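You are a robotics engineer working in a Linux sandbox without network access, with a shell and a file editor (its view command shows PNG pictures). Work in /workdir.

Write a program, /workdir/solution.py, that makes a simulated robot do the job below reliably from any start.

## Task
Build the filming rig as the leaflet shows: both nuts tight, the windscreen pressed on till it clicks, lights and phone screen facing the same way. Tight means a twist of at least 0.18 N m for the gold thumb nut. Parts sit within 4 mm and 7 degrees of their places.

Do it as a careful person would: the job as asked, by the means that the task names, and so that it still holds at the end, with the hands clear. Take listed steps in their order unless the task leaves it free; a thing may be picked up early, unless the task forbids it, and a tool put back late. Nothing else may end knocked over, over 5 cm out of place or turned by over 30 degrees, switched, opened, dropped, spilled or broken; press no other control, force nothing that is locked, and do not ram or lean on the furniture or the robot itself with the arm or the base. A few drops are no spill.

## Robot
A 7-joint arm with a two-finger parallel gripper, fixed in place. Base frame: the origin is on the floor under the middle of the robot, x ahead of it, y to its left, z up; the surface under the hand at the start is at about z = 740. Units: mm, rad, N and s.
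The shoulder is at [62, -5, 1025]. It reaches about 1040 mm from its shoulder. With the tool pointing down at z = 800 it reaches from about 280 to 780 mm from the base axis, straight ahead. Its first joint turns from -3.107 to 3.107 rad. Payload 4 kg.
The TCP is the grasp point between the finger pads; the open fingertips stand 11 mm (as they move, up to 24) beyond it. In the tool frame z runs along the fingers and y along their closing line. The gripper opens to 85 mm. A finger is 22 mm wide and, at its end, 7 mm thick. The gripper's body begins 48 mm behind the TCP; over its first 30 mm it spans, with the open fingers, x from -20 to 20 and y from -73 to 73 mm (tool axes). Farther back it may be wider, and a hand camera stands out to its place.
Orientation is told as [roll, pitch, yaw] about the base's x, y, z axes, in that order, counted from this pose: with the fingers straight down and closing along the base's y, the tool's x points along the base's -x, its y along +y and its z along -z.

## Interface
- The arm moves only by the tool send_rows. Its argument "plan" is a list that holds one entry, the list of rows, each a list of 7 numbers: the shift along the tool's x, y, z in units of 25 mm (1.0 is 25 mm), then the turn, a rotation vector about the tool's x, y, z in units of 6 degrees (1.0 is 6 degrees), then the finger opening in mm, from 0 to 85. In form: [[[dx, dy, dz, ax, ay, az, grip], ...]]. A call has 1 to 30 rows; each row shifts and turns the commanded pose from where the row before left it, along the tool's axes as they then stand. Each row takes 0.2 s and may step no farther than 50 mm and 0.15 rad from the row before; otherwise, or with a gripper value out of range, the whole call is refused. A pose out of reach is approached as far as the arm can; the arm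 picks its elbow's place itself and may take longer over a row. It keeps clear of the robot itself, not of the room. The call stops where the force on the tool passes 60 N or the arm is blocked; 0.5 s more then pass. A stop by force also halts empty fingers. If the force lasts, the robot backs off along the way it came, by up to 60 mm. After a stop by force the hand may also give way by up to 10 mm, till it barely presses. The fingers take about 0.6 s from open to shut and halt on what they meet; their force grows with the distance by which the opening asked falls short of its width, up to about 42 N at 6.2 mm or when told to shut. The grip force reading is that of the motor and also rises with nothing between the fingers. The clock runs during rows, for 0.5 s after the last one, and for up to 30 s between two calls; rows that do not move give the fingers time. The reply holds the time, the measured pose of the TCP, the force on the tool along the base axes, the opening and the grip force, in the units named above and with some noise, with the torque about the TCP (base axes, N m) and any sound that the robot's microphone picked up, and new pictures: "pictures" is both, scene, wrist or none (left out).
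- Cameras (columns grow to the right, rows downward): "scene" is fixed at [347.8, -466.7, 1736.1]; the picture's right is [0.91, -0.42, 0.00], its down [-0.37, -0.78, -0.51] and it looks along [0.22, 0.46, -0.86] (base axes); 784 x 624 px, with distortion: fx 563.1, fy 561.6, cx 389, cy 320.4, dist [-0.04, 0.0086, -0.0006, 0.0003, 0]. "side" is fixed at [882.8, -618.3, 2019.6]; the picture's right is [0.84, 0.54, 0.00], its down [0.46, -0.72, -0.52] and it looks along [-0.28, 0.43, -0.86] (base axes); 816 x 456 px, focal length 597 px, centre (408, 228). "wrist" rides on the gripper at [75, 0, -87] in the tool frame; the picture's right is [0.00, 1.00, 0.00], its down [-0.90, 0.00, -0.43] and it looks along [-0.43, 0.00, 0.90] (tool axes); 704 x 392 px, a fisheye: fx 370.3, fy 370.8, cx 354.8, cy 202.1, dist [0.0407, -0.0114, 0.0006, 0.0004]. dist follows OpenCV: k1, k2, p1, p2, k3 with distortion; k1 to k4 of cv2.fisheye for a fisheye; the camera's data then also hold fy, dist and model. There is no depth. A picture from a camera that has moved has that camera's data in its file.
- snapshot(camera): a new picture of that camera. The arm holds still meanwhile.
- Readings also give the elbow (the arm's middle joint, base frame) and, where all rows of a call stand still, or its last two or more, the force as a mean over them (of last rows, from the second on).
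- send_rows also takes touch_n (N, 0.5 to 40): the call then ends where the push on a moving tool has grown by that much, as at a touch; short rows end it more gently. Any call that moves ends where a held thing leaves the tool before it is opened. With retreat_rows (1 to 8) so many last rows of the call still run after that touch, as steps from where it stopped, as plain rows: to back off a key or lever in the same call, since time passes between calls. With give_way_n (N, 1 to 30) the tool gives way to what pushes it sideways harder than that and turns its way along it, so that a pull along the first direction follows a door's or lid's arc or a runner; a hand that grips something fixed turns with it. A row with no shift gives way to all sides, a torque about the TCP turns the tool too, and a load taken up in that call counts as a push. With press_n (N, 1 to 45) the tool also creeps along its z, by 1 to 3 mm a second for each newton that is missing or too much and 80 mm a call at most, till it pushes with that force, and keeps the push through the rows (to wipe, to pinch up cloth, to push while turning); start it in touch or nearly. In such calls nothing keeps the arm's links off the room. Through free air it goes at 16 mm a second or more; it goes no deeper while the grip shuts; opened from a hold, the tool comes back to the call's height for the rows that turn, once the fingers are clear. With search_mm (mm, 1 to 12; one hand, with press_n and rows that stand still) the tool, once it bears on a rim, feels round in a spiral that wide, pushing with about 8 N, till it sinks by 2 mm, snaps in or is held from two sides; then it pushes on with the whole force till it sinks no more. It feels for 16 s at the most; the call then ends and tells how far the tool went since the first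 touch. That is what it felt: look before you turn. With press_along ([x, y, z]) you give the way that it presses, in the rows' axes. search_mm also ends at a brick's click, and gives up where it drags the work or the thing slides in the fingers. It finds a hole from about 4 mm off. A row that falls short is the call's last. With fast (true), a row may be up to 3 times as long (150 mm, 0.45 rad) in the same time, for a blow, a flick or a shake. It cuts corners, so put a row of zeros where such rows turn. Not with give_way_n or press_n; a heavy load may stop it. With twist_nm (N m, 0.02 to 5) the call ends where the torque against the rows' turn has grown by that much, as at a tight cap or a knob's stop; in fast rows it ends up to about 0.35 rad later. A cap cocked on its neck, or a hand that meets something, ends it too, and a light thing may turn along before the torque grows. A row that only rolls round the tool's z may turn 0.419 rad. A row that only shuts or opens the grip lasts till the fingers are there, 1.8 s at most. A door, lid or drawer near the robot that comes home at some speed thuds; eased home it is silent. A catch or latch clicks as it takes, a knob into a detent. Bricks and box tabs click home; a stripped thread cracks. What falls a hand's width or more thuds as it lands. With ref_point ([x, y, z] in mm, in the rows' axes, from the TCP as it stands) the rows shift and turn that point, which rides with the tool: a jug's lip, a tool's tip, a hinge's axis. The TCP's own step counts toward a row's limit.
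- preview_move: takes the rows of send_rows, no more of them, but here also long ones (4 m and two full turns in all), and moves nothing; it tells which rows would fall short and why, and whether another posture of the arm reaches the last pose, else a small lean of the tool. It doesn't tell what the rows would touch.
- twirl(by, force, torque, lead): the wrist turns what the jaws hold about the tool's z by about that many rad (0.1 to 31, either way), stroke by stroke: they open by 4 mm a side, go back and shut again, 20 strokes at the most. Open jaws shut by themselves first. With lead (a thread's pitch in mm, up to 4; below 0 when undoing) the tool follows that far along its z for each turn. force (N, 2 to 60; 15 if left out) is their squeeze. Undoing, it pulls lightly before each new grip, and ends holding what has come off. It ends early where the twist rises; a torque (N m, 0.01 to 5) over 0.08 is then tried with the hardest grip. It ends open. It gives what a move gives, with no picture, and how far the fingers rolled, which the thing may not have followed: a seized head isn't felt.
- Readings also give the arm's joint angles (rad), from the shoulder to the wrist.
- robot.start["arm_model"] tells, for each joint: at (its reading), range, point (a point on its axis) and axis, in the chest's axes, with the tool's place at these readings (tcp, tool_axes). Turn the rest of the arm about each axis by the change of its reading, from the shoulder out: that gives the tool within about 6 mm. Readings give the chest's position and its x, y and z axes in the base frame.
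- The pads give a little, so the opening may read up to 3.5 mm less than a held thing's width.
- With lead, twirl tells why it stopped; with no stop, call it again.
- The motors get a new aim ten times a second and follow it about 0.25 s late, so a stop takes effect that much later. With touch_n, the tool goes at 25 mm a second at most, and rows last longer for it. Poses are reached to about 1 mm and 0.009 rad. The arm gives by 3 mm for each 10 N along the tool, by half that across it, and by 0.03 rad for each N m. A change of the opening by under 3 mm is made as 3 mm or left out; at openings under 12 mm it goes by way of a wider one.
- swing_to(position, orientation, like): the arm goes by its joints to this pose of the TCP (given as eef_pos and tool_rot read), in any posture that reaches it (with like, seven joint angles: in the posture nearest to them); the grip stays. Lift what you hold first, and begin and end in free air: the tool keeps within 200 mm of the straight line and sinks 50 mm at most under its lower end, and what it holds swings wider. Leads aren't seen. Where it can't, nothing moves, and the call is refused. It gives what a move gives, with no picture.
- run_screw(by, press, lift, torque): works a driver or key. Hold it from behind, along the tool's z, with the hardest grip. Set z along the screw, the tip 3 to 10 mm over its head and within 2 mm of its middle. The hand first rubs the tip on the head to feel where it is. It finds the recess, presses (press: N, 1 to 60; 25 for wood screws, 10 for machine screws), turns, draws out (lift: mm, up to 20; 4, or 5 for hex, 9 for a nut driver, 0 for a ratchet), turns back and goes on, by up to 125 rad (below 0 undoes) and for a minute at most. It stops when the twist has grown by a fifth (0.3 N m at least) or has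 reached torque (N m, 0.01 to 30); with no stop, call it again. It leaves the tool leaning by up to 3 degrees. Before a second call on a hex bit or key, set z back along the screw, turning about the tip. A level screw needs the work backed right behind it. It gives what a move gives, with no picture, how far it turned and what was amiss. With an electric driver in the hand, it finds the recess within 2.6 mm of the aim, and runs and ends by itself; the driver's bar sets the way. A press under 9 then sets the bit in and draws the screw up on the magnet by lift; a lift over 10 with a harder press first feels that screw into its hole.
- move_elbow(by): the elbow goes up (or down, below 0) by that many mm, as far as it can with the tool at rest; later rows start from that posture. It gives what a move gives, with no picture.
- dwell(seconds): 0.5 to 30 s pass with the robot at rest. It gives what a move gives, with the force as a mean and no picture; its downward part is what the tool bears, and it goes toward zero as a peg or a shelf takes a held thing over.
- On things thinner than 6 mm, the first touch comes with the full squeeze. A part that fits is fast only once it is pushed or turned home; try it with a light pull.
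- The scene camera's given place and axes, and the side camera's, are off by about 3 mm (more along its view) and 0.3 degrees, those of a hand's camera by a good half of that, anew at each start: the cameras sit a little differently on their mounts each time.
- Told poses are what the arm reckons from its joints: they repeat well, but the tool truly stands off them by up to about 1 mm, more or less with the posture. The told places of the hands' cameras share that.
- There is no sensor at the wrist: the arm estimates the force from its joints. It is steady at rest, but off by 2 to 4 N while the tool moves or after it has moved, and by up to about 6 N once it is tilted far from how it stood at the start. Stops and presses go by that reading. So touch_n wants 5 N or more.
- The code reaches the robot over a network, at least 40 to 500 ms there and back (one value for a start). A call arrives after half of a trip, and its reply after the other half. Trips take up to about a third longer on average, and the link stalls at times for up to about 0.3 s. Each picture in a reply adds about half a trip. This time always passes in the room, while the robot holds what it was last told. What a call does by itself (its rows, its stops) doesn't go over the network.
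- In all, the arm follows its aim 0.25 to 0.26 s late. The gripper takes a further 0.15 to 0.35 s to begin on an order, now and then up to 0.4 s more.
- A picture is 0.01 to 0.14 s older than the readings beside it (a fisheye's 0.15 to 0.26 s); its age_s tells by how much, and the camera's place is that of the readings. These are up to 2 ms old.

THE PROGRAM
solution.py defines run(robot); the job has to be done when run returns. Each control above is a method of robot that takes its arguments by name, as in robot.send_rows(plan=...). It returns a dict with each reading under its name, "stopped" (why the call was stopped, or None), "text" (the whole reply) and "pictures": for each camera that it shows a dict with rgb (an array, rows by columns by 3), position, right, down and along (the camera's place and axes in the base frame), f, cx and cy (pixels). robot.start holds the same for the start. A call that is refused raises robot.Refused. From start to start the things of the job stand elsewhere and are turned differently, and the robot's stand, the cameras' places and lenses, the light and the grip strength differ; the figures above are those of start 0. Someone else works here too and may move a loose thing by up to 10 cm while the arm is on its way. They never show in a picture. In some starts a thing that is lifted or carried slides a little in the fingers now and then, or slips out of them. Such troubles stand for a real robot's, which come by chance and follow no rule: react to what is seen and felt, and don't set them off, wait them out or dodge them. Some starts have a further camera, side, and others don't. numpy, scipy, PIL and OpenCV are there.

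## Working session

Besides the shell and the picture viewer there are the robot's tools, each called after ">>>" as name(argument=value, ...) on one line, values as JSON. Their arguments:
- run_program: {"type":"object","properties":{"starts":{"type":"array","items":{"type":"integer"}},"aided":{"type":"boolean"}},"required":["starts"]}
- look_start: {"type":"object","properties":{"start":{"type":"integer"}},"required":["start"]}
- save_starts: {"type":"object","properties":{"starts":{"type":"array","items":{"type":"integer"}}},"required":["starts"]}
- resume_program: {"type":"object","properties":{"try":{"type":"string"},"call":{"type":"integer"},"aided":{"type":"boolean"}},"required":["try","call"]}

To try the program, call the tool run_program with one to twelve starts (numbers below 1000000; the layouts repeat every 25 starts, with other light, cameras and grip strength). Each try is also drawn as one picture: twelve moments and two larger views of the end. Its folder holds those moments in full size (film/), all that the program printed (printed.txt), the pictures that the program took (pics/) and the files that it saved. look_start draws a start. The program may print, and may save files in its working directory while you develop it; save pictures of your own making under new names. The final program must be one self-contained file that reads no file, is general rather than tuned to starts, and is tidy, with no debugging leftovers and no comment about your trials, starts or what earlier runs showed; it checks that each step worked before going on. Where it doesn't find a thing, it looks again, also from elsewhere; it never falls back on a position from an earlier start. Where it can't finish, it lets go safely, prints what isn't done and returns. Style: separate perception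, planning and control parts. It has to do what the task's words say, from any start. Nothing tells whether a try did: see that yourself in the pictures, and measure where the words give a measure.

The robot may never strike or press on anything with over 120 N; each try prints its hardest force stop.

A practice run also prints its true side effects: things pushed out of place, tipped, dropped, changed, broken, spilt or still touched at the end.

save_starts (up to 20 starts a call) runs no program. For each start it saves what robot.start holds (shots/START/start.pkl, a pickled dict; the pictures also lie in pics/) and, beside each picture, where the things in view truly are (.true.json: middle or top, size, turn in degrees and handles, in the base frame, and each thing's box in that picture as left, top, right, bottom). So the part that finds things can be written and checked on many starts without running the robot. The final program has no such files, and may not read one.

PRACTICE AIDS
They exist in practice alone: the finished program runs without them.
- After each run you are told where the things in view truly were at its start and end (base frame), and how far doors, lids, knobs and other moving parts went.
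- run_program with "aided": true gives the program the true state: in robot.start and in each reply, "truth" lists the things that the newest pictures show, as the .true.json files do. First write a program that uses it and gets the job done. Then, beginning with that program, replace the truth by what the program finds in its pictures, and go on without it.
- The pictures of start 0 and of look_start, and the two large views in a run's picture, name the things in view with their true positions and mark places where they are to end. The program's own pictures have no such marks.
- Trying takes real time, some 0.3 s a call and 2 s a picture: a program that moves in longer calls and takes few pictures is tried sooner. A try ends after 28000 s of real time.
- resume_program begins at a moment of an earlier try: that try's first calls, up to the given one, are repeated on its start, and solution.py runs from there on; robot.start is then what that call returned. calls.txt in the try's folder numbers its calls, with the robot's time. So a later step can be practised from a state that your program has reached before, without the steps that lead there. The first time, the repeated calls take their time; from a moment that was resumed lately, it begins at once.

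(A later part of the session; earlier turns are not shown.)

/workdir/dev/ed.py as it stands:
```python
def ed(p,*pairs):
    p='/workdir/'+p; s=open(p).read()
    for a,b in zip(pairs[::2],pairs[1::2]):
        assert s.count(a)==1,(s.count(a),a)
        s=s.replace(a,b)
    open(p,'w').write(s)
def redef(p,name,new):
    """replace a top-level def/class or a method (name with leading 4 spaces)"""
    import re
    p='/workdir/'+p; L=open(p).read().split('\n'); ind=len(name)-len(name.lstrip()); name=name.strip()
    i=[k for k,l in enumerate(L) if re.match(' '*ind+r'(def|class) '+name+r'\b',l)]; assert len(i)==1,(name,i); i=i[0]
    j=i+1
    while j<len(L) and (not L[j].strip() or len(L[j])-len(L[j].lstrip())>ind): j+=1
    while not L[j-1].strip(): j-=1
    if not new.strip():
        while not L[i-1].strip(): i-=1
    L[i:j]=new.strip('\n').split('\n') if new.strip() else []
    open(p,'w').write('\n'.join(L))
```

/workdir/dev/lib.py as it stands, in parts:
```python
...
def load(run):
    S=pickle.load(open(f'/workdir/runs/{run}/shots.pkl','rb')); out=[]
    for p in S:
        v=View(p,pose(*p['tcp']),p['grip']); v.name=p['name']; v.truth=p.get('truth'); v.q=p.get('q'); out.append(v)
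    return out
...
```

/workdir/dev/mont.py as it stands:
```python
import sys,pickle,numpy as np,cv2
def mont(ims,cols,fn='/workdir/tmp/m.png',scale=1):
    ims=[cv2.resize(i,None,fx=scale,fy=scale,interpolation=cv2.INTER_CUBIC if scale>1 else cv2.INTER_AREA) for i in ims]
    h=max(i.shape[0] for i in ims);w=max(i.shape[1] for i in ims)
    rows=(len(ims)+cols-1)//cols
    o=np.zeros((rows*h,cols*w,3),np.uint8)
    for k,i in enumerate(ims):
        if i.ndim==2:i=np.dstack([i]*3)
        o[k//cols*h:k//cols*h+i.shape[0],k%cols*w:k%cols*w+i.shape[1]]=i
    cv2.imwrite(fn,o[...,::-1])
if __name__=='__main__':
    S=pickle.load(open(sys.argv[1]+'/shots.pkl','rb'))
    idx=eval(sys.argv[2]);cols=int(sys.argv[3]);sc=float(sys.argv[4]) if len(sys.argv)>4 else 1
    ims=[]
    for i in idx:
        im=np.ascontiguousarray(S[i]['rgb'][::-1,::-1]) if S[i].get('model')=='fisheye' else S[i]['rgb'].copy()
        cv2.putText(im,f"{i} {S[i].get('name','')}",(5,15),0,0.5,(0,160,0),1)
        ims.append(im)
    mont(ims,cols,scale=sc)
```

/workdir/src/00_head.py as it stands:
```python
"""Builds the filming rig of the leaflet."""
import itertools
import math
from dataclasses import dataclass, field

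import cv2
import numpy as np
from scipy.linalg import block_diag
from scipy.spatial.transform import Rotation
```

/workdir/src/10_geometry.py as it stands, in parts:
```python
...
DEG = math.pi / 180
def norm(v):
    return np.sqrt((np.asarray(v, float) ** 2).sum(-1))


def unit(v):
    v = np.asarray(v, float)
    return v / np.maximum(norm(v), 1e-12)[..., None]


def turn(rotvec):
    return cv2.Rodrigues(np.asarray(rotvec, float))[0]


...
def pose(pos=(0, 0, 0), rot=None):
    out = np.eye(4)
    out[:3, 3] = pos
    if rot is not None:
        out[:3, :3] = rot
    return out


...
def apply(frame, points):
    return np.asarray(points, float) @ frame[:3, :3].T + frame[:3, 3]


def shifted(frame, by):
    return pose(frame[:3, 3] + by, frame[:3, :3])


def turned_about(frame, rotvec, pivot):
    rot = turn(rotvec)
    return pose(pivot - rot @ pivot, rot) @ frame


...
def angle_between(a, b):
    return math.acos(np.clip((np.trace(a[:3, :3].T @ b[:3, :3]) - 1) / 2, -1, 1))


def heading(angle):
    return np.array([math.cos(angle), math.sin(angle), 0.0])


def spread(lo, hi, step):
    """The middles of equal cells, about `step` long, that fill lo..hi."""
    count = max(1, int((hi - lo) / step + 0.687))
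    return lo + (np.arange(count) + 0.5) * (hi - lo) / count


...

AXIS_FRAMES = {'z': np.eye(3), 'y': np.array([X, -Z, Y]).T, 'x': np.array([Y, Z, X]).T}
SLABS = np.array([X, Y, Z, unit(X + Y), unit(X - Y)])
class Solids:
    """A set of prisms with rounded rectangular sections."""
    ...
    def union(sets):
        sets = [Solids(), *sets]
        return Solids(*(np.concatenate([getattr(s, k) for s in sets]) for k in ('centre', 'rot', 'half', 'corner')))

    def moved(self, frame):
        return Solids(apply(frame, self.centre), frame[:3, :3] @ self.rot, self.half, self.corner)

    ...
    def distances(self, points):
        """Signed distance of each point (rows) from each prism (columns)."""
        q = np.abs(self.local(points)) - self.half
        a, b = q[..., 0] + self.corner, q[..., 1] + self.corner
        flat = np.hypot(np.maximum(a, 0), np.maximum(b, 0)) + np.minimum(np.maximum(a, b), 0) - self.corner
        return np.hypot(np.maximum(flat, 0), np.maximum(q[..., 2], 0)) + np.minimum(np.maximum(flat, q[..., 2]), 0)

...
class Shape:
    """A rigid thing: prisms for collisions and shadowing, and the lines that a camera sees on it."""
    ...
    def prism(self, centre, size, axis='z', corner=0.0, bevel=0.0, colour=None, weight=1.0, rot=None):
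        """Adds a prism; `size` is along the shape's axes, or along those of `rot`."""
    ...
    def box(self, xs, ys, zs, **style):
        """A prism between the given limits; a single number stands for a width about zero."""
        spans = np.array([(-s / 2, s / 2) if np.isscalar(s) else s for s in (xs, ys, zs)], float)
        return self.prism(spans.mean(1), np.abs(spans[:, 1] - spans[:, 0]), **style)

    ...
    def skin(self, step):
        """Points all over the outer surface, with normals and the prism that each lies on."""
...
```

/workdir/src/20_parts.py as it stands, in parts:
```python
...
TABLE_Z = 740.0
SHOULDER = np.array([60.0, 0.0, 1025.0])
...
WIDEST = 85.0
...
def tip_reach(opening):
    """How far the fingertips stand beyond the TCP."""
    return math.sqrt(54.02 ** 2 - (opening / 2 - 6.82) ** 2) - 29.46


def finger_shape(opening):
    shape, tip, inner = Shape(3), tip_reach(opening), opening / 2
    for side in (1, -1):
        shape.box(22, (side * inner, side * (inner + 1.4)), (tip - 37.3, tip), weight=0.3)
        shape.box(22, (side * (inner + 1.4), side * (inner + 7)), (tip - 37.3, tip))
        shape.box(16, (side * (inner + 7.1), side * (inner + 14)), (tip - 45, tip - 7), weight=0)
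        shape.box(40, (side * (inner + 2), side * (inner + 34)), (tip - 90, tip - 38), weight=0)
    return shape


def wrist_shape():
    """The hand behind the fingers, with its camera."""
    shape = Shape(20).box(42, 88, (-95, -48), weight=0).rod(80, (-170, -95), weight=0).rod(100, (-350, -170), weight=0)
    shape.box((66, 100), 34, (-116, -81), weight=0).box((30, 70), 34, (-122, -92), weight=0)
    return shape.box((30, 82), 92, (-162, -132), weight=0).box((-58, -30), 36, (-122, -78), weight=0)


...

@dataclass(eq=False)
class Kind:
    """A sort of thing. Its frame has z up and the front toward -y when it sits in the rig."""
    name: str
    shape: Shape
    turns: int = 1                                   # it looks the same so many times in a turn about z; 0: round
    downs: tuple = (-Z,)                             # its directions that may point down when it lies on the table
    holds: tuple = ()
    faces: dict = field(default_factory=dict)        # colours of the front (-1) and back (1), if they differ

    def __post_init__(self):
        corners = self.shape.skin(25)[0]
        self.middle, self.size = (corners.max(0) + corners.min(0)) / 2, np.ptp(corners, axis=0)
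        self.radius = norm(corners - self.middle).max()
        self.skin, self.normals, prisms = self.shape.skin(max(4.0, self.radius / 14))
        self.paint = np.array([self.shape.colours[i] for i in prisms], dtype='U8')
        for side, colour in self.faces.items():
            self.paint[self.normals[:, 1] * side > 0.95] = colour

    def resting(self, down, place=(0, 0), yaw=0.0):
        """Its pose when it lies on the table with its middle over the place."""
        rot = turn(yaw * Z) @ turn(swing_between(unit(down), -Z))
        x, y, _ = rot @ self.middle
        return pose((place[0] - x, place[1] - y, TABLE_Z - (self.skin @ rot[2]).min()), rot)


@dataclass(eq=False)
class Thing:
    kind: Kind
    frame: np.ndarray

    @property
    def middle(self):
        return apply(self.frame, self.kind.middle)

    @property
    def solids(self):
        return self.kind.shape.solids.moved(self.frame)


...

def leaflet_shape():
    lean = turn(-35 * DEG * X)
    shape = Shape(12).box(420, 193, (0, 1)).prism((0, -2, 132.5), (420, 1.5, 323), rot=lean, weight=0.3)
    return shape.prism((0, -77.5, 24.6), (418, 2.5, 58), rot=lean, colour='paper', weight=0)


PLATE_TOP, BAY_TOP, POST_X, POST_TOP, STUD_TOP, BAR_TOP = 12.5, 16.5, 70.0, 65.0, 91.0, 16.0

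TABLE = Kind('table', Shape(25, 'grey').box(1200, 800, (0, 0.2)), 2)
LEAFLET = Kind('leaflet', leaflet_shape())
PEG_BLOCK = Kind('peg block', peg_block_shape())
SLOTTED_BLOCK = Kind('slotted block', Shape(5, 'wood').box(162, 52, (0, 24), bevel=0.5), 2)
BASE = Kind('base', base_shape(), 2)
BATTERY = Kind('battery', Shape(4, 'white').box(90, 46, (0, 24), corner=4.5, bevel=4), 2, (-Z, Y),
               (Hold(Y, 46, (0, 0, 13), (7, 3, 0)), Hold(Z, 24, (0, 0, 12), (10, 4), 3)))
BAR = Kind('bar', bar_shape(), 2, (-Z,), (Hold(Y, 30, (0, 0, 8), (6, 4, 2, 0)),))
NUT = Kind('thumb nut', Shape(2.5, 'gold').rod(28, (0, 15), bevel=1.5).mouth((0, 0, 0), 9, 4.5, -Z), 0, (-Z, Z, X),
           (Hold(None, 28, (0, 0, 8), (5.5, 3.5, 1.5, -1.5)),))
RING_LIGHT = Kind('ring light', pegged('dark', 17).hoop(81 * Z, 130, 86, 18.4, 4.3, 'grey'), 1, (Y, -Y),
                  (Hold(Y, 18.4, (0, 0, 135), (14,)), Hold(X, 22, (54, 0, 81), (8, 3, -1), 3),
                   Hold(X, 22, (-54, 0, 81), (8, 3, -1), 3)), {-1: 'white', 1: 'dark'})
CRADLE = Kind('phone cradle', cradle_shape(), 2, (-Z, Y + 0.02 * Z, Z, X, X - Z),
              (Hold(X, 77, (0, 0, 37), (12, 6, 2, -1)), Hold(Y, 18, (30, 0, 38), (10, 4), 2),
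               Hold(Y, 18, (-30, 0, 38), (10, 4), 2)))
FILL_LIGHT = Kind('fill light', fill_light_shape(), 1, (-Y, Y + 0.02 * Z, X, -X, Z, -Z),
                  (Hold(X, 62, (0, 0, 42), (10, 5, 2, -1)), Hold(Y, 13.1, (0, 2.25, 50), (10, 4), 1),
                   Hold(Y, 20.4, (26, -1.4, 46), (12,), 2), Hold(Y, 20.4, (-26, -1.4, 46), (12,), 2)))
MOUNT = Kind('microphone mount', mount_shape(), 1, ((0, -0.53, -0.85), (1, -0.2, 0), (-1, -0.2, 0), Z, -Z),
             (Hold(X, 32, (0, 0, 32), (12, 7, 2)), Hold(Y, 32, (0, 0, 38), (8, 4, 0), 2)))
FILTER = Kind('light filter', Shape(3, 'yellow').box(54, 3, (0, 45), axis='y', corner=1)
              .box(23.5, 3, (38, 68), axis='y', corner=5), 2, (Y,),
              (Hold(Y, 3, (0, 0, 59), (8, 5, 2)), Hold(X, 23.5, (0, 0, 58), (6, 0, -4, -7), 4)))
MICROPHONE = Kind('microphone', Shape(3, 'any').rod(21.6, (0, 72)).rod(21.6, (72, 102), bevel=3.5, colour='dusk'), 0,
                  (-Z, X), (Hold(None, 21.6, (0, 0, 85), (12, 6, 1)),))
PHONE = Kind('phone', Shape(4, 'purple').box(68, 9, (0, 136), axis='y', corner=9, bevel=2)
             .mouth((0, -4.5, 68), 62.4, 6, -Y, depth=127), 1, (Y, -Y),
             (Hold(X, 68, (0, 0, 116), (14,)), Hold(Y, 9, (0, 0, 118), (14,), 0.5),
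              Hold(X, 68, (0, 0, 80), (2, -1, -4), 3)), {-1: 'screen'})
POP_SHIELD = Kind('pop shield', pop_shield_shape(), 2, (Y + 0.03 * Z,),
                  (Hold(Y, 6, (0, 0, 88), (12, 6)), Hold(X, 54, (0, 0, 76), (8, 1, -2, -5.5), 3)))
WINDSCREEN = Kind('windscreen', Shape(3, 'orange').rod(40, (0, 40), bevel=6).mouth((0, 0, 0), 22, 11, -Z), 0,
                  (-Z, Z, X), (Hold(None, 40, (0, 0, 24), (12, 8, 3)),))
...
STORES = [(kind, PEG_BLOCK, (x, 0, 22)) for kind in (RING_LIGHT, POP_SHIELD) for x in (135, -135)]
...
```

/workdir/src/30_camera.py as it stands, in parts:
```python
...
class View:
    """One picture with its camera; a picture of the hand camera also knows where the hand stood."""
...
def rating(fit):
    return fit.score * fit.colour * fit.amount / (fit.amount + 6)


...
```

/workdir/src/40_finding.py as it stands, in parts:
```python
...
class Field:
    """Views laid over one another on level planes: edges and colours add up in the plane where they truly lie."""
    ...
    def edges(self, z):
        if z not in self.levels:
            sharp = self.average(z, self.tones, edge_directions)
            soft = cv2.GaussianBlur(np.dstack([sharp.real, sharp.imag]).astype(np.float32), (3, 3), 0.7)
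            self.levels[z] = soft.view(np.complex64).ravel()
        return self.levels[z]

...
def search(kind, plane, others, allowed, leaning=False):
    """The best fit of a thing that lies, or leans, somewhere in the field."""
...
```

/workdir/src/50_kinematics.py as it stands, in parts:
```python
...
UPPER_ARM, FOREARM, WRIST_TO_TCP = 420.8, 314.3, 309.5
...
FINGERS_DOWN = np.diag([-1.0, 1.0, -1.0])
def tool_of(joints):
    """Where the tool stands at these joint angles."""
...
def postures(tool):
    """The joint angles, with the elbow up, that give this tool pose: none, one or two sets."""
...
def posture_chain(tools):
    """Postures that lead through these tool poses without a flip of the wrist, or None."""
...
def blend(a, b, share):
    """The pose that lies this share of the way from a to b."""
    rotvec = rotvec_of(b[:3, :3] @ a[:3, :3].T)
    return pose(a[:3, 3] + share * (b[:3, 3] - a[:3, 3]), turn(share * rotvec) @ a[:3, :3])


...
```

```bash
cd /workdir; python3 - <<'E'
exec(open('/workdir/dev/ed.py').read())
redef('src/20_parts.py','leaflet_shape','''
def leaflet_shape():
    lean = turn(-35 * DEG * X)
    shape = Shape(12).box(420, (-96, -95), (0, 1)).box(416, (-90, 96), (0, 1), weight=0)
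    for side in (1, -1):
        shape.prism((side * 209.5, -37.5, 82), (1, 1, 200), rot=lean)
    shape.prism((0, 0, 133.5), (416, 1, 320), rot=lean, weight=0)
    return shape.prism((0, -75.5, 27.6), (414, 3, 58), rot=lean, colour='paper', weight=0)
''')
ed('src/40_finding.py','< 0.7)','< 0.85)')
ed('src/20_parts.py','''        shape.box(40, (side * (inner + 2), side * (inner + 34)), (tip - 90, tip - 38), weight=0)
    return shape
''','''        shape.box(40, (side * (inner + 2), side * (inner + 34)), (tip - 60, tip - 38), weight=0)
    return shape.box(40, opening + 68, (tip - 90, tip - 54), weight=0)
''')
ed('src/00_head.py','import itertools','import functools\nimport itertools')
open('/workdir/src/20_parts.py','a').write('''

@dataclass(eq=False)
class Seat:
    """One step of the leaflet: where a part goes in its host's frame, and how deep it enters there."""
    kind: Kind
    host: Kind
    place: tuple
    entry: float


MIC_FOOT, WINDSCREEN_FOOT = 15.0, 72.0
SEATS = [
    Seat(BATTERY, BASE, (0, 0, PLATE_TOP), BAY_TOP - PLATE_TOP),
    Seat(BAR, BASE, (0, 0, POST_TOP), STUD_TOP - POST_TOP),
    Seat(NUT, BAR, (POST_X, 0, BAR_TOP), STUD_TOP - POST_TOP - BAR_TOP),
    Seat(NUT, BAR, (-POST_X, 0, BAR_TOP), STUD_TOP - POST_TOP - BAR_TOP),
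    Seat(FILL_LIGHT, BAR, (178, 0, BAR_TOP), 15),
    Seat(MOUNT, BAR, (118, 0, BAR_TOP), 15),
    Seat(CRADLE, BAR, (0, 0, BAR_TOP), 15),
    Seat(RING_LIGHT, BAR, (-178, 0, BAR_TOP), 15),
    Seat(FILTER, FILL_LIGHT, (0, -6.4, 20), 40),
    Seat(MICROPHONE, MOUNT, (0, 0, MIC_FOOT), 46 - MIC_FOOT),
    Seat(PHONE, CRADLE, (0, 0, 22), 30),
    Seat(POP_SHIELD, MOUNT, (0, -40, 27.7), 14),
    Seat(WINDSCREEN, MICROPHONE, (0, 0, WINDSCREEN_FOOT), 102 - WINDSCREEN_FOOT),
]
''')
E
cat > src/45_world.py <<'E'

# =====================================================================================
# Perception: the picture of the whole table
# =====================================================================================

LARGE_KINDS = (BAR, PEG_BLOCK, SLOTTED_BLOCK, BASE, LEAFLET)
WANTED = (BAR, PEG_BLOCK, SLOTTED_BLOCK, BASE, RING_LIGHT, POP_SHIELD, PHONE, FILTER, MICROPHONE,
          CRADLE, MOUNT, WINDSCREEN, NUT, NUT, LEAFLET, BATTERY, FILL_LIGHT)
CONVINCING = 0.38


class World:
    """The table and the things that have been found on it."""

    def __init__(self, table=None, things=()):
        self.table, self.things = table, list(things)

    def copy(self):
        return World(self.table, [replace(thing) for thing in self.things])

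    def all(self, kind):
        return [thing for thing in self.things if thing.kind is kind]

    def the(self, kind):
        return self.all(kind)[0]

    def missing(self):
        return [kind for i, kind in enumerate(WANTED) if WANTED[:i + 1].count(kind) > len(self.all(kind))]

    def solids(self, *left_out):
        return Solids.union([thing.solids for thing in self.things if thing not in left_out])

    def inset(self, places):
        """How far these places lie within the table's edges."""
        local = (places[..., :2] - self.table[:2, 3]) @ self.table[:2, :2]
        return (TABLE.size[:2] / 2 - np.abs(local)).min(-1)

    def find_table(self, views, bearing):
        guess = SHOULDER + 600 * heading(bearing)
        plane = Field(views, guess - 1150, guess + 1150, 8, Solids())
        fit = search(TABLE, plane, Solids(), lambda places: norm(places - guess[:2]) < 400)
        if rating(fit) > 0.25:
            away = (fit.frame[:3, 3] - SHOULDER) @ fit.frame[:3, 1] > 0
            self.table = fit.frame if away else fit.frame @ HALF_TURN

    def find_missing(self, views):
        """Searches the whole table for what has not been found yet."""
        corners, fields = apply(self.table, TABLE.skin), {}
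        for kind in self.missing():
            others = self.solids()
            fit = self.search_stores(kind, views, others)
            if rating(fit) < 0.3:
                cell, border = (4, 200) if kind in LARGE_KINDS else (2.5, 50)
                if cell not in fields:
                    fields[cell] = Field(views, corners.min(0) - border, corners.max(0) + border, cell, others)
                fit = self.search_table(kind, fields[cell], others)
                if rating(fit) < CONVINCING:
                    continue
            self.things.append(Thing(kind, fit.frame))

    def search_stores(self, kind, views, others):
        return search_stores(kind, {thing.kind: thing.frame for thing in self.things}, views, others)

    def search_table(self, kind, plane, others):
        def on_table(places):
            return self.inset(places) > 0

        fit = search(kind, plane, others, on_table)
        if rating(fit) < 0.45 and kind not in LARGE_KINDS:
            leaning = search(kind, plane, others, on_table, leaning=True)
            fit = leaning if rating(leaning) > 1.15 * rating(fit) else fit
        return fit
E
cat > src/55_space.py <<'E'

# =====================================================================================
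# Planning: free space and routes
# =====================================================================================

@functools.lru_cache(maxsize=None)
def hand_body(opening):
    """Points on the hand (tool frame), each with the distance that it has to keep from things."""
    fingers, layers = finger_shape(opening), []
    for shape, step in ((fingers, 5), (fingers, 10), (wrist_shape(), 17)):
        points = shape.skin(step)[0]
        behind = tip_reach(opening) - points[:, 2]
        keep = (behind < 37.5) == (step == 5)
        layers.append(np.column_stack([points, np.interp(behind, (0, 10, 40, 100, 200), (1, 1, 3, 8, 15))])[keep])
    return np.vstack(layers)


def laden_body(opening, kind, in_hand):
    return np.vstack([hand_body(round(opening)), np.column_stack([apply(in_hand, kind.skin), np.ones(len(kind.skin))])])


class Space:
    """Tells how freely the hand and its load stand among the things, the table, the walls and the robot."""
    AMPLE = 30.0

    def __init__(self, world, *left_out):
        self.table, self.solids = world.table, world.solids(*left_out)
        reach = (np.abs(self.solids.rot) @ self.solids.half[..., None])[..., 0] + self.AMPLE
        self.low, self.high = self.solids.centre - reach, self.solids.centre + reach

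    def in_room(self, points, keep):
        local = (points - self.table[:3, 3]) @ self.table[:3, :3]
        beyond = np.maximum(np.abs(local[:, 0]) - TABLE.size[0] / 2, local[:, 1] - TABLE.size[1] / 2)
        column = np.maximum(norm(points[:, :2] - SHOULDER[:2]) - 95, points[:, 2] - SHOULDER[2] - 200)
        return (np.minimum.reduce([points[:, 2] - TABLE_Z, 35 - beyond, column]) >= keep).all()

    def clearance(self, body, *tools):
        """The least room to spare at these tool poses; below zero, something is in the way."""
        least = self.AMPLE
        for tool in tools:
            points = apply(tool, body[:, :3])
            if not self.in_room(points, body[:, 3]):
                return -1.0
            low = points[:, 2] < self.high[:, 2].max(initial=0)
            points, keep = points[low], body[low, 3]
            for some in np.array_split(np.argsort(points[:, 2]), 3) if len(points) > 2 else []:
                near = ((self.low < points[some].max(0)) & (self.high > points[some].min(0))).all(1)
                if near.any():
                    least = min(least, (self.solids[near].distances(points[some]).min(1) - keep[some]).min())
            if least < 0:
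                break
        return least

    def along_line(self, body, start, end):
        length = max(norm(end[:3, 3] - start[:3, 3]), 200 * angle_between(start, end))
        return self.clearance(body, *(blend(start, end, share) for share in spread(0, 1, 15 / max(length, 1))))

    def along_swing(self, body, start, end):
        count = 2 + int(np.abs(end - start) @ (600, 500, 300, 400, 200, 350, 150) / 35)
        tools = [tool_of(joints) for joints in np.linspace(start, end, count)]
        lowest = min((body[:, :3] @ tool[2, :3]).min() + tool[2, 3] for tool in tools)
        return min(lowest - TABLE_Z, self.clearance(body, *tools))


def raised(tool, z, like):
    """The pose at height z over the tool's, drawn toward a middling distance as far as the reach demands."""
    out = (tool[:3, 3] - WRIST_TO_TCP * tool[:3, 2] - SHOULDER) * (1, 1, 0)
    for drawn in range(0, 260, 15):
        high = shifted(tool, max(z - tool[2, 3], 0) * Z + drawn * unit(out) * np.sign(400 - norm(out)))
        options = [q for q in postures(high) if abs(q[4] + q[6] - like[4] - like[6]) < 2.5]
        if options:
            return high, min(options, key=lambda q: np.abs(q - like).max())
    return None, None


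def plan_route(space, body, tool, joints, goal, goal_joints):
    """A way to the goal, as a list of tool poses (straight moves) and joint angles (swings); None if there is none."""
    least = [min(space.clearance(body, end), 4) - 2 for end in (tool, goal)]
    close = norm(goal[:3, 3] - tool[:3, 3]) < 150 and angle_between(tool, goal) < 0.4
    if close and np.abs(goal_joints - joints).max() < 0.9 and space.along_line(body, tool, goal) >= min(least):
        return [goal]
    for spare, rise in itertools.product((22, 8), range(0, 400, 30)):
        z = max(tool[2, 3], goal[2, 3]) + rise
        (over_start, first), (over_goal, last) = raised(tool, z, joints), raised(goal, z, goal_joints)
        if first is None:
            over_start, first = tool, joints
        if last is None or space.along_swing(body, first, last) < spare:
            continue
        climbs = [climb(space, body, *ends) for ends in ((tool, over_start, least[0]), (goal, over_goal, least[1]))]
        if None not in climbs:
            hops = math.ceil(np.abs((last - first) / (1.1, 1, 1, 1, 1.4, 0.9, 2.2)).max() + 1e-6)
            return [*climbs[0][1:], *np.linspace(first, last, hops + 1)[1:], *climbs[1][-2::-1]]
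    return None


def climb(space, body, low, high, least):
    """Poses from low to high: straight if that is free, else by way of a step back or aside."""
    if norm(high[:3, 3] - low[:3, 3]) < 1:
        return [low]
    if space.along_line(body, low, high) >= least:
        return [low, high]
    for far, way in itertools.product((40, 90, 150), [-low[:3, 2]] + [heading(a) for a in spread(0, 6.28, 0.8)]):
        via = shifted(low, far * way)
        if postures(via) and min(space.along_line(body, low, via), space.along_line(body, via, high)) >= least:
            return [low, via, high]
    return None
E
cat > src/60_grasps.py <<'E'

# =====================================================================================
# Planning: how to take a part and bring it to its place
# =====================================================================================

STAND_OFF, LIFT, HOVER = 50.0, 28.0, 7.0


@dataclass
class Grasp:
    hand: np.ndarray       # the tool's pose in the part's frame
    width: float
    opening: float         # of the fingers on the way in
    lean: float            # the part rolls by this angle as the fingers shut
    cost: float

    @property
    def release(self):
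        return min(self.width + 8, WIDEST)

    def tool_at(self, kind, frame):
        """The tool's pose to take a part that lies at this frame."""
        tool = frame @ self.hand
        if not self.lean:
            return tool
        rolled = turned_about(frame, self.lean * tool[:3, 0], apply(frame, kind.middle))
        sunk = apply(frame, kind.skin)[:, 2].min() - apply(rolled, kind.skin)[:, 2].min()
        return shifted(rolled, sunk * Z) @ self.hand


@dataclass
class Transfer:
    grasp: Grasp
    target: np.ndarray     # the part's pose at the end
    pick_joints: np.ndarray
    place_joints: np.ndarray
    cost: float
    final: bool = True     # else the part is only laid down, to be taken anew


def backed(tool, distance):
    return shifted(tool, -distance * tool[:3, 2])


def tilt_of(frame, axis=Z):
    return math.acos(np.clip(frame[:3, 2] @ axis, -1, 1))


def is_stored(thing):
    return any(kind is thing.kind for kind, _, _ in STORES) and tilt_of(thing.frame) < 0.3


def grasp_choices(thing):
    """All ways to take a thing from above; each is a list of grasps that differ in depth and opening."""
    rot = thing.frame[:3, :3]
    level = math.atan2(-rot[2, 0], rot[2, 1])
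    for hold in thing.kind.holds:
        axes = [heading(level + a * DEG) for a in range(0, 180, 15)] if hold.axis is None else [hold.axis]
        leans = (0,) if hold.axis is None or is_stored(thing) else (0, 6 * DEG, -6 * DEG, 12 * DEG, -12 * DEG)
        openings = sorted({min(hold.width + extra, WIDEST) for extra in (16, 8)}, reverse=True)
        for axis, angle in itertools.product(axes, np.arange(-180, 180, 7.5) * DEG):
            approach = turn(angle * axis) @ (-Z if abs(axis[2]) < 0.5 else X)
            if abs(rot[2] @ axis) > 0.33 or rot[2] @ approach > -0.45:
                continue
            for side, lean in itertools.product((1, -1), leans):
                hand = pose(hold.spot, np.array([np.cross(side * axis, approach), side * axis, approach]).T)
                cost = hold.cost + 0.8 * math.acos(min(-rot[2] @ approach, 1)) ** 2 + (1 + 8 * abs(lean)) * (lean != 0)
                yield [Grasp(backed(hand, tip_reach(hold.width) - depth), hold.width, opening, lean,
                             cost + 0.15 * i + 0.3 * j)
                       for j, opening in enumerate(openings) for i, depth in enumerate(hold.depths)]


def crowding(clearance):
    return 2.0 * max(0.0, 1 - clearance / 12) ** 2


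class TransferPlanner:
    """Finds the grasp that suits both where a thing lies and where it is to go."""

    def __init__(self, world, thing):
        self.world, self.thing, self.kind = world, thing, thing.kind
        self.space = Space(world, thing)
        self.picks, self.pick_costs = [], {}
        for grasps in grasp_choices(thing):
            tool = grasps[0].tool_at(thing.kind, thing.frame)
            chain = posture_chain([backed(tool, STAND_OFF), tool, shifted(tool, LIFT * Z)])
            if chain:
                self.picks.append((grasps[0].cost + 0.5 * max(map(strain_of, chain)), chain[0], grasps))
        self.picks.sort(key=lambda pick: pick[0])

    def pick_cost(self, grasp):
        if id(grasp) not in self.pick_costs:
            tool, wide = grasp.tool_at(self.kind, self.thing.frame), hand_body(round(grasp.opening))
            room = self.space.clearance(hand_body(round(grasp.width)), tool)
            if room >= 0:
                room = min(room, self.space.clearance(wide, *(backed(tool, d) for d in (0, 15, 32, STAND_OFF))))
            if room >= 0 and self.kind.shape.solids.distances(apply(grasp.hand, wide[:, :3])).min() < 1:
                room = -1
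            self.pick_costs[id(grasp)] = crowding(room) if room >= 0 else math.inf
        return self.pick_costs[id(grasp)]

    def place_cost(self, grasp, target, entry):
        tool = target @ grasp.hand
        room = self.space.clearance(hand_body(round(grasp.width)), tool, shifted(tool, (entry + HOVER) * Z))
        if room >= 0:
            room = min(room, self.space.clearance(hand_body(round(grasp.release)),
                                                  *(backed(tool, d) for d in (0, 20, STAND_OFF))))
        return crowding(room) if room >= 0 else math.inf

    def best(self, targets, entry, most_tilt, bound=math.inf):
        """The cheapest transfer to one of the target poses, if there is one that costs less than the bound."""
        best, slack = None, 0.1
        for base_cost, pick_joints, grasps in self.picks:
            if base_cost + slack >= bound:
                break
            places = []
            for target in targets:
                tool = target @ grasps[0].hand
                tilt = tilt_of(tool, -Z)
                cost = base_cost + 1.6 * tilt ** 2
                if tilt <= most_tilt and cost + slack < bound:
                    chain = posture_chain([shifted(tool, (entry + HOVER) * Z), tool, backed(tool, STAND_OFF)])
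                    if chain:
                        cost += max(map(strain_of, chain)) + 0.05 * np.abs(chain[0] - pick_joints).max()
                        places.append((cost, target, chain[0]))
            for (cost, target, joints), grasp in itertools.product(sorted(places, key=lambda p: p[0]), grasps):
                cost += grasp.cost - grasps[0].cost
                if cost + slack < bound and cost + self.pick_cost(grasp) < bound:
                    crowded = self.pick_cost(grasp) + self.place_cost(grasp, target, entry)
                    if cost + crowded < bound:
                        best, bound = Transfer(grasp, target, pick_joints, joints, cost + crowded), cost + crowded
                    slack += 0.03 * (best is not None)
        return best


def seat_poses(world, seat):
    """The poses, all equally right, that the part may have in its seat."""
    count = seat.kind.turns or 12
    return [world.the(seat.host).frame @ pose(seat.place, turn(2 * math.pi * i / count * Z)) for i in range(count)]


def seat_room(world, seat, thing):
    """How far a part, in its seat and on the way down to it, stays from all that is not part of the rig."""
    space = Space(world, thing, *(t for t in world.things if t.seat or t.kind is BASE))
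    body = np.column_stack([seat.kind.skin, np.ones(len(seat.kind.skin))])
    return space.clearance(body, *(shifted(seat_poses(world, seat)[0], up * Z) for up in range(0, 70, 14)))


def free_places(world, thing, count=3):
    """Roomy places on the table, within easy reach and away from where the bar will be."""
    places = np.array([SHOULDER * (1, 1, 0) + far * heading(a) + TABLE_Z * Z
                       for far in range(320, 600, 25) for a in spread(-2, 2, 0.06)])
    places = places[world.inset(places) > 45 + thing.kind.radius]
    solids = Solids.union([world.solids(thing), BAR.shape.solids.moved(world.the(BASE).frame)])
    room = np.min([solids.distances(places + z * Z).min(1) for z in (10, 70, 130)], axis=0) - thing.kind.radius
    worth = np.where(room > 8, np.minimum(room, 90) - 0.15 * np.abs(norm(places[:, :2] - SHOULDER[:2]) - 470), -np.inf)
    found = []
    while len(found) < count and np.isfinite(worth.max(initial=-np.inf)):
        found.append(places[worth.argmax()])
        worth[norm(places - found[-1]) < 110] = -np.inf
    return found


def plan_transfer(world, thing, seat):
    """The next transfer that brings a thing toward its seat: straight there, or to a handier pose on the table."""
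    targets, most_tilt = seat_poses(world, seat), (3 if thing.kind is NUT else 62) * DEG
    planner = TransferPlanner(world, thing)
    best = planner.best(targets, seat.entry, most_tilt)
    if best and best.cost < 6:
        return best
    downs = thing.kind.downs[:2] if thing.kind.turns else thing.kind.downs[:1]
    for place in [] if is_stored(thing) else free_places(world, thing):
        onward = []
        for down, yaw in itertools.product(downs, spread(0, 2 * math.pi / (thing.kind.turns or 8), math.pi / 4)):
            trial = world.copy()
            laid = trial.things[world.things.index(thing)]
            laid.frame = thing.kind.resting(down, place, yaw)
            second = TransferPlanner(trial, laid).best(targets, seat.entry, most_tilt, best.cost - 3 if best else math.inf)
            if second:
                onward.append((second.cost + 3, laid.frame))
        for cost, frame in sorted(onward, key=lambda pair: pair[0]):
            turns = [0] if thing.kind.turns else spread(0, 2 * math.pi, math.pi / 4)
            first = planner.best([frame @ pose(rot=turn(a * Z)) for a in turns], 0, 62 * DEG,
                                 best.cost - cost if best else math.inf)
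            if first:
                best = replace(first, cost=first.cost + cost, final=False)
        if best:
            break
    return best


def plan_step(world, seat):
    """The loose thing that gets into the seat most easily, and its next transfer; (None, None) if none does."""
    plans = [(thing, plan_transfer(world, thing, seat)) for thing in world.all(seat.kind) if not thing.seat]
    return min((p for p in plans if p[1]), key=lambda p: p[1].cost, default=(None, None))


def rehearse(world, base_frame, bound=math.inf):
    """What each step of the build would cost with the base at this pose; ends early once the sum passes the bound."""
    world, costs = world.copy(), []
    world.the(BASE).frame = base_frame
    for seat in SEATS:
        thing, transfer = plan_step(world, seat)
        thing = thing or next(t for t in world.all(seat.kind) if not t.seat)
        room = seat_room(world, seat, thing)
        costs.append(transfer.cost + crowding(room) if transfer and room > 3 else 100)
        thing.frame, thing.seat = seat_poses(world, seat)[0], seat
        if sum(costs) > bound:
            break
    return costs
E
python3 - <<'E'
exec(open('/workdir/dev/ed.py').read())
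ed('src/00_head.py','dataclass, field','dataclass, field, replace')
ed('src/20_parts.py','''    frame: np.ndarray

    @property''','''    frame: np.ndarray
    seat: object = None    # set once it is part of the rig

    @property''')
ed('src/10_geometry.py',"AXIS_FRAMES = {","HALF_TURN = np.diag([-1.0, -1.0, 1.0, 1.0])\nAXIS_FRAMES = {")
E
cat > dev/worlds.py <<'E'
# worlds from truth, for offline planning
exec(open('/workdir/dev/lib.py').read())
def truth_world(s):
    T=pickle.load(open('/workdir/tmp/truth0.pkl','rb'))[s]; W=World()
    K={'rig base':BASE,'battery':BATTERY,'rig bar':BAR,'nut':NUT,'ring light':RING_LIGHT,'cradle':CRADLE,'fill':FILL_LIGHT,'mount':MOUNT,'filter':FILTER,'pencil':MICROPHONE,'purple phone':PHONE,'pop':POP_SHIELD,'windscreen':WINDSCREEN,'rig leaflet':LEAFLET}
    for t in T:
        k=[v for n,v in K.items() if n in t['name']]
        if not k: continue
        k=k[0];R=turn(t['yaw']*DEG*Z)@turn(t['tilt']*DEG*X)
        if k is FILL_LIGHT:
            d={3:'009_start28',21:'010_start46',23:'010_start48'}.get(s)
            if d: R=dict(pickle.load(open(f'/workdir/tmp/det_{d}.pkl','rb'))[0])['fill light'][:3,:3]
        F=pose(t['centre']-R@k.middle,R)
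        if not any(x[0] is k for x in STORES): F[2,3]-=apply(F,k.skin)[:,2].min()-740
        W.things.append(Thing(k,F))
    for b,k,x in ((PEG_BLOCK,RING_LIGHT,135),(SLOTTED_BLOCK,PHONE,61)):
        F=W.the(k).frame@pose(rot=turn(90*DEG*Z))@pose((-x,0,0));F[2,3]=740;W.things.append(Thing(b,F))
    try: W.table=pickle.load(open(f'/workdir/tmp/table{s}.pkl','rb'))[0];L=pickle.load(open(f'/workdir/tmp/table{s}.pkl','rb'))[1]
    except FileNotFoundError:
        d=pickle.load(open(f'/workdir/shots/{s}/start.pkl','rb'));tool=pose(d['eef_pos'],FINGERS_DOWN)
        V=[View(p,tool,85) for p in d['pictures'].values()];c=W.the(BASE).middle-SHOULDER
        W.find_table(V,math.atan2(c[1],c[0]));P=apply(W.table,TABLE.skin)
        L=W.search_table(LEAFLET,Field(V,P.min(0)-200,P.max(0)+200,5,W.solids()),W.solids());print('leaf',s,rating(L),L.frame[:3,3],W.table[:3,3]);L=L.frame
        pickle.dump((W.table,L),open(f'/workdir/tmp/table{s}.pkl','wb'))
    if not W.all(LEAFLET): W.things.append(Thing(LEAFLET,L))
    return W
if __name__=='__main__':
    for s in map(int,sys.argv[1:]):
        W=truth_world(s);B=W.the(BASE).frame
        for F in (B,B@HALF_TURN):
            t0=time.time();c=rehearse(W,F);print(s,'front %4.0f'%(math.atan2(-F[1,1],-F[0,1])/DEG),' '.join('%4.1f'%x if x<99 else '  XX' for x in c),'%.0fs'%(time.time()-t0),flush=True)
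E
export OMP_NUM_THREADS=1 OPENBLAS_NUM_THREADS=1; seq 0 24 | timeout 550 xargs -P2 -n1 python3 dev/worlds.py > tmp/o.txt 2>&1; grep -v leaf tmp/o.txt | sort -n; grep leaf tmp/o.txt | awk '{printf "%s:%.2f ", $2,$3}'
```

```text
0 front   95  1.1  0.1  0.7  0.7  2.4   XX  0.1  0.2  4.6  0.1  0.6  0.4  0.7 37s
0 front  -85  1.1  0.1  0.7  0.7   XX   XX  0.1  0.5  4.6  0.1  0.5  0.4  0.7 24s
1 front  -11  0.5   XX  0.7  0.7   XX   XX  0.1  0.1  4.8  4.8  1.0  0.4  0.3 38s
1 front  169  0.5   XX  0.7  0.7  5.7   XX  0.1   XX  4.6  3.0   XX  0.4  0.3 23s
2 front    7  0.5   XX  0.7  0.6  2.0   XX  0.1   XX  5.3  0.5  0.3   XX  0.3 33s
2 front -173  0.5   XX  0.6  0.7   XX   XX  0.1  0.1   XX  2.5  0.1  5.8  0.3 17s
3 front   93  0.4  0.1  0.6  0.7   XX   XX  0.2  0.1  4.9  0.1  1.1  0.4  1.0 37s
3 front  -87  0.4  0.1  0.6  0.7   XX   XX  0.2  0.5  5.0  0.1  0.7  0.4  1.0 22s
4 front    0  0.7  0.1  0.7  0.9  5.5   XX  0.0   XX  4.4   XX  0.4   XX  1.0 34s
4 front -180  0.7  0.1  0.6  0.9   XX   XX  0.0  0.4   XX   XX  0.4  0.9  2.0 16s
5 front  -71  1.5   XX  0.6  0.7   XX   XX  0.2  0.4   XX   XX  0.0  0.4  0.3 45s
5 front  109  1.5   XX  0.7  0.6  6.2   XX  0.2   XX  4.5   XX  0.1  0.4  0.3 41s
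6 front  -57  1.6  0.5  0.7  2.5   XX   XX  0.4  0.6  4.6  0.1  0.1  0.4  0.8 45s
6 front  123  1.6  0.5  0.6  2.5  5.1   XX  0.4  0.2  4.3  0.0  0.2  0.4  0.9 42s
7 front  -45  0.4  0.4  1.4  4.2  5.1   XX  0.8  0.6  4.6  0.0  0.3  0.4  1.5 43s
7 front  135  0.4  0.4  1.4  4.2  5.3   XX  0.8  0.1  4.6  0.0  0.2  0.4  1.3 44s
8 front   84  0.4  0.1  0.8  0.6  8.0   XX  0.1  0.0  4.7  0.2  0.3  0.4  0.4 40s
8 front  -96  0.4  0.1  0.6  0.8  7.2   XX  0.1  0.6  4.2  0.0  0.1  0.3  0.3 41s
9 front   -3  0.6  0.0  0.6  1.1  5.0   XX  0.1  0.1  4.6  0.1  0.7  0.7  0.3 37s
9 front  177  0.6  0.0  0.6  1.1  5.7   XX  0.1  0.1  4.5  0.1  0.5  0.4  0.3 16s
10 front  -59  0.4  0.1  0.7  0.7  5.5   XX  0.1  0.5  4.8  0.0  0.3  0.4  0.5 36s
10 front  121  0.4  0.1  0.7  0.7  5.4   XX  0.1  0.0  4.7  0.1  0.3  0.4  0.6 38s
11 front    0  0.6  0.7  0.6  3.8  3.4   XX  0.0   XX  4.6  1.3  1.4  6.6  0.5 36s
11 front -180  0.6  0.7  0.6  3.8   XX   XX  0.0  1.1  5.0  2.5  0.3  4.0  0.7 19s
12 front    7  1.6   XX  0.6  0.7  2.8   XX  0.9   XX  4.5  0.0  0.8   XX  0.9 28s
12 front -173  1.6   XX  0.6  0.7   XX   XX  0.9  0.1   XX  0.0  0.6   XX  2.0 16s
13 front  -15  0.5  0.0  0.7  0.7   XX   XX  0.1  0.2  4.6  0.1  0.6  0.4  3.9 40s
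13 front  165  0.5  0.0  0.7  0.7   XX   XX  0.1  0.1  4.5  1.3  0.5  0.4  0.9 27s
14 front  -78  0.5  0.1  0.7  1.7  5.2   XX  0.1  0.5  4.7  0.0  0.6  0.3  0.3 35s
14 front  102  0.5  0.1  0.8  1.6  5.3   XX  0.1  0.1  4.6  0.2  0.6  0.4  0.4 34s
15 front    0  1.1   XX  0.7  1.2   XX   XX  0.0   XX  5.5   XX  0.2  7.7  0.3 30s
15 front -180  1.1   XX  0.7  1.2   XX   XX  0.0   XX  4.5   XX  0.2  1.0  0.3 16s
0:0.69 1:0.63 2:0.61 3:0.61 4:0.63 5:0.39 6:0.54 7:0.54 8:0.61 9:0.57 11:0.68 10:0.39 12:0.54 13:0.52 14:0.63 15:0.44 
```

```bash
cd /workdir; ls runs/003_start5/pics | head -20; python3 - <<'E'
import cv2,glob
f=sorted(glob.glob('/workdir/runs/003_start5/pics/*wrist.png'))
import sys;sys.path.insert(0,'/workdir/dev')
from mont import mont
mont([cv2.imread(x)[...,::-1] for x in f[1:5]],2,scale=1.2)
E
```

```text
000_scene.json
000_scene.png
000_side.json
000_side.png
000_wrist.json
000_wrist.png
003_wrist.json
003_wrist.png
006_wrist.json
006_wrist.png
008_wrist.json
008_wrist.png
011_wrist.json
011_wrist.png
013_wrist.json
013_wrist.png
016_wrist.json
016_wrist.png
018_wrist.json
018_wrist.png
```

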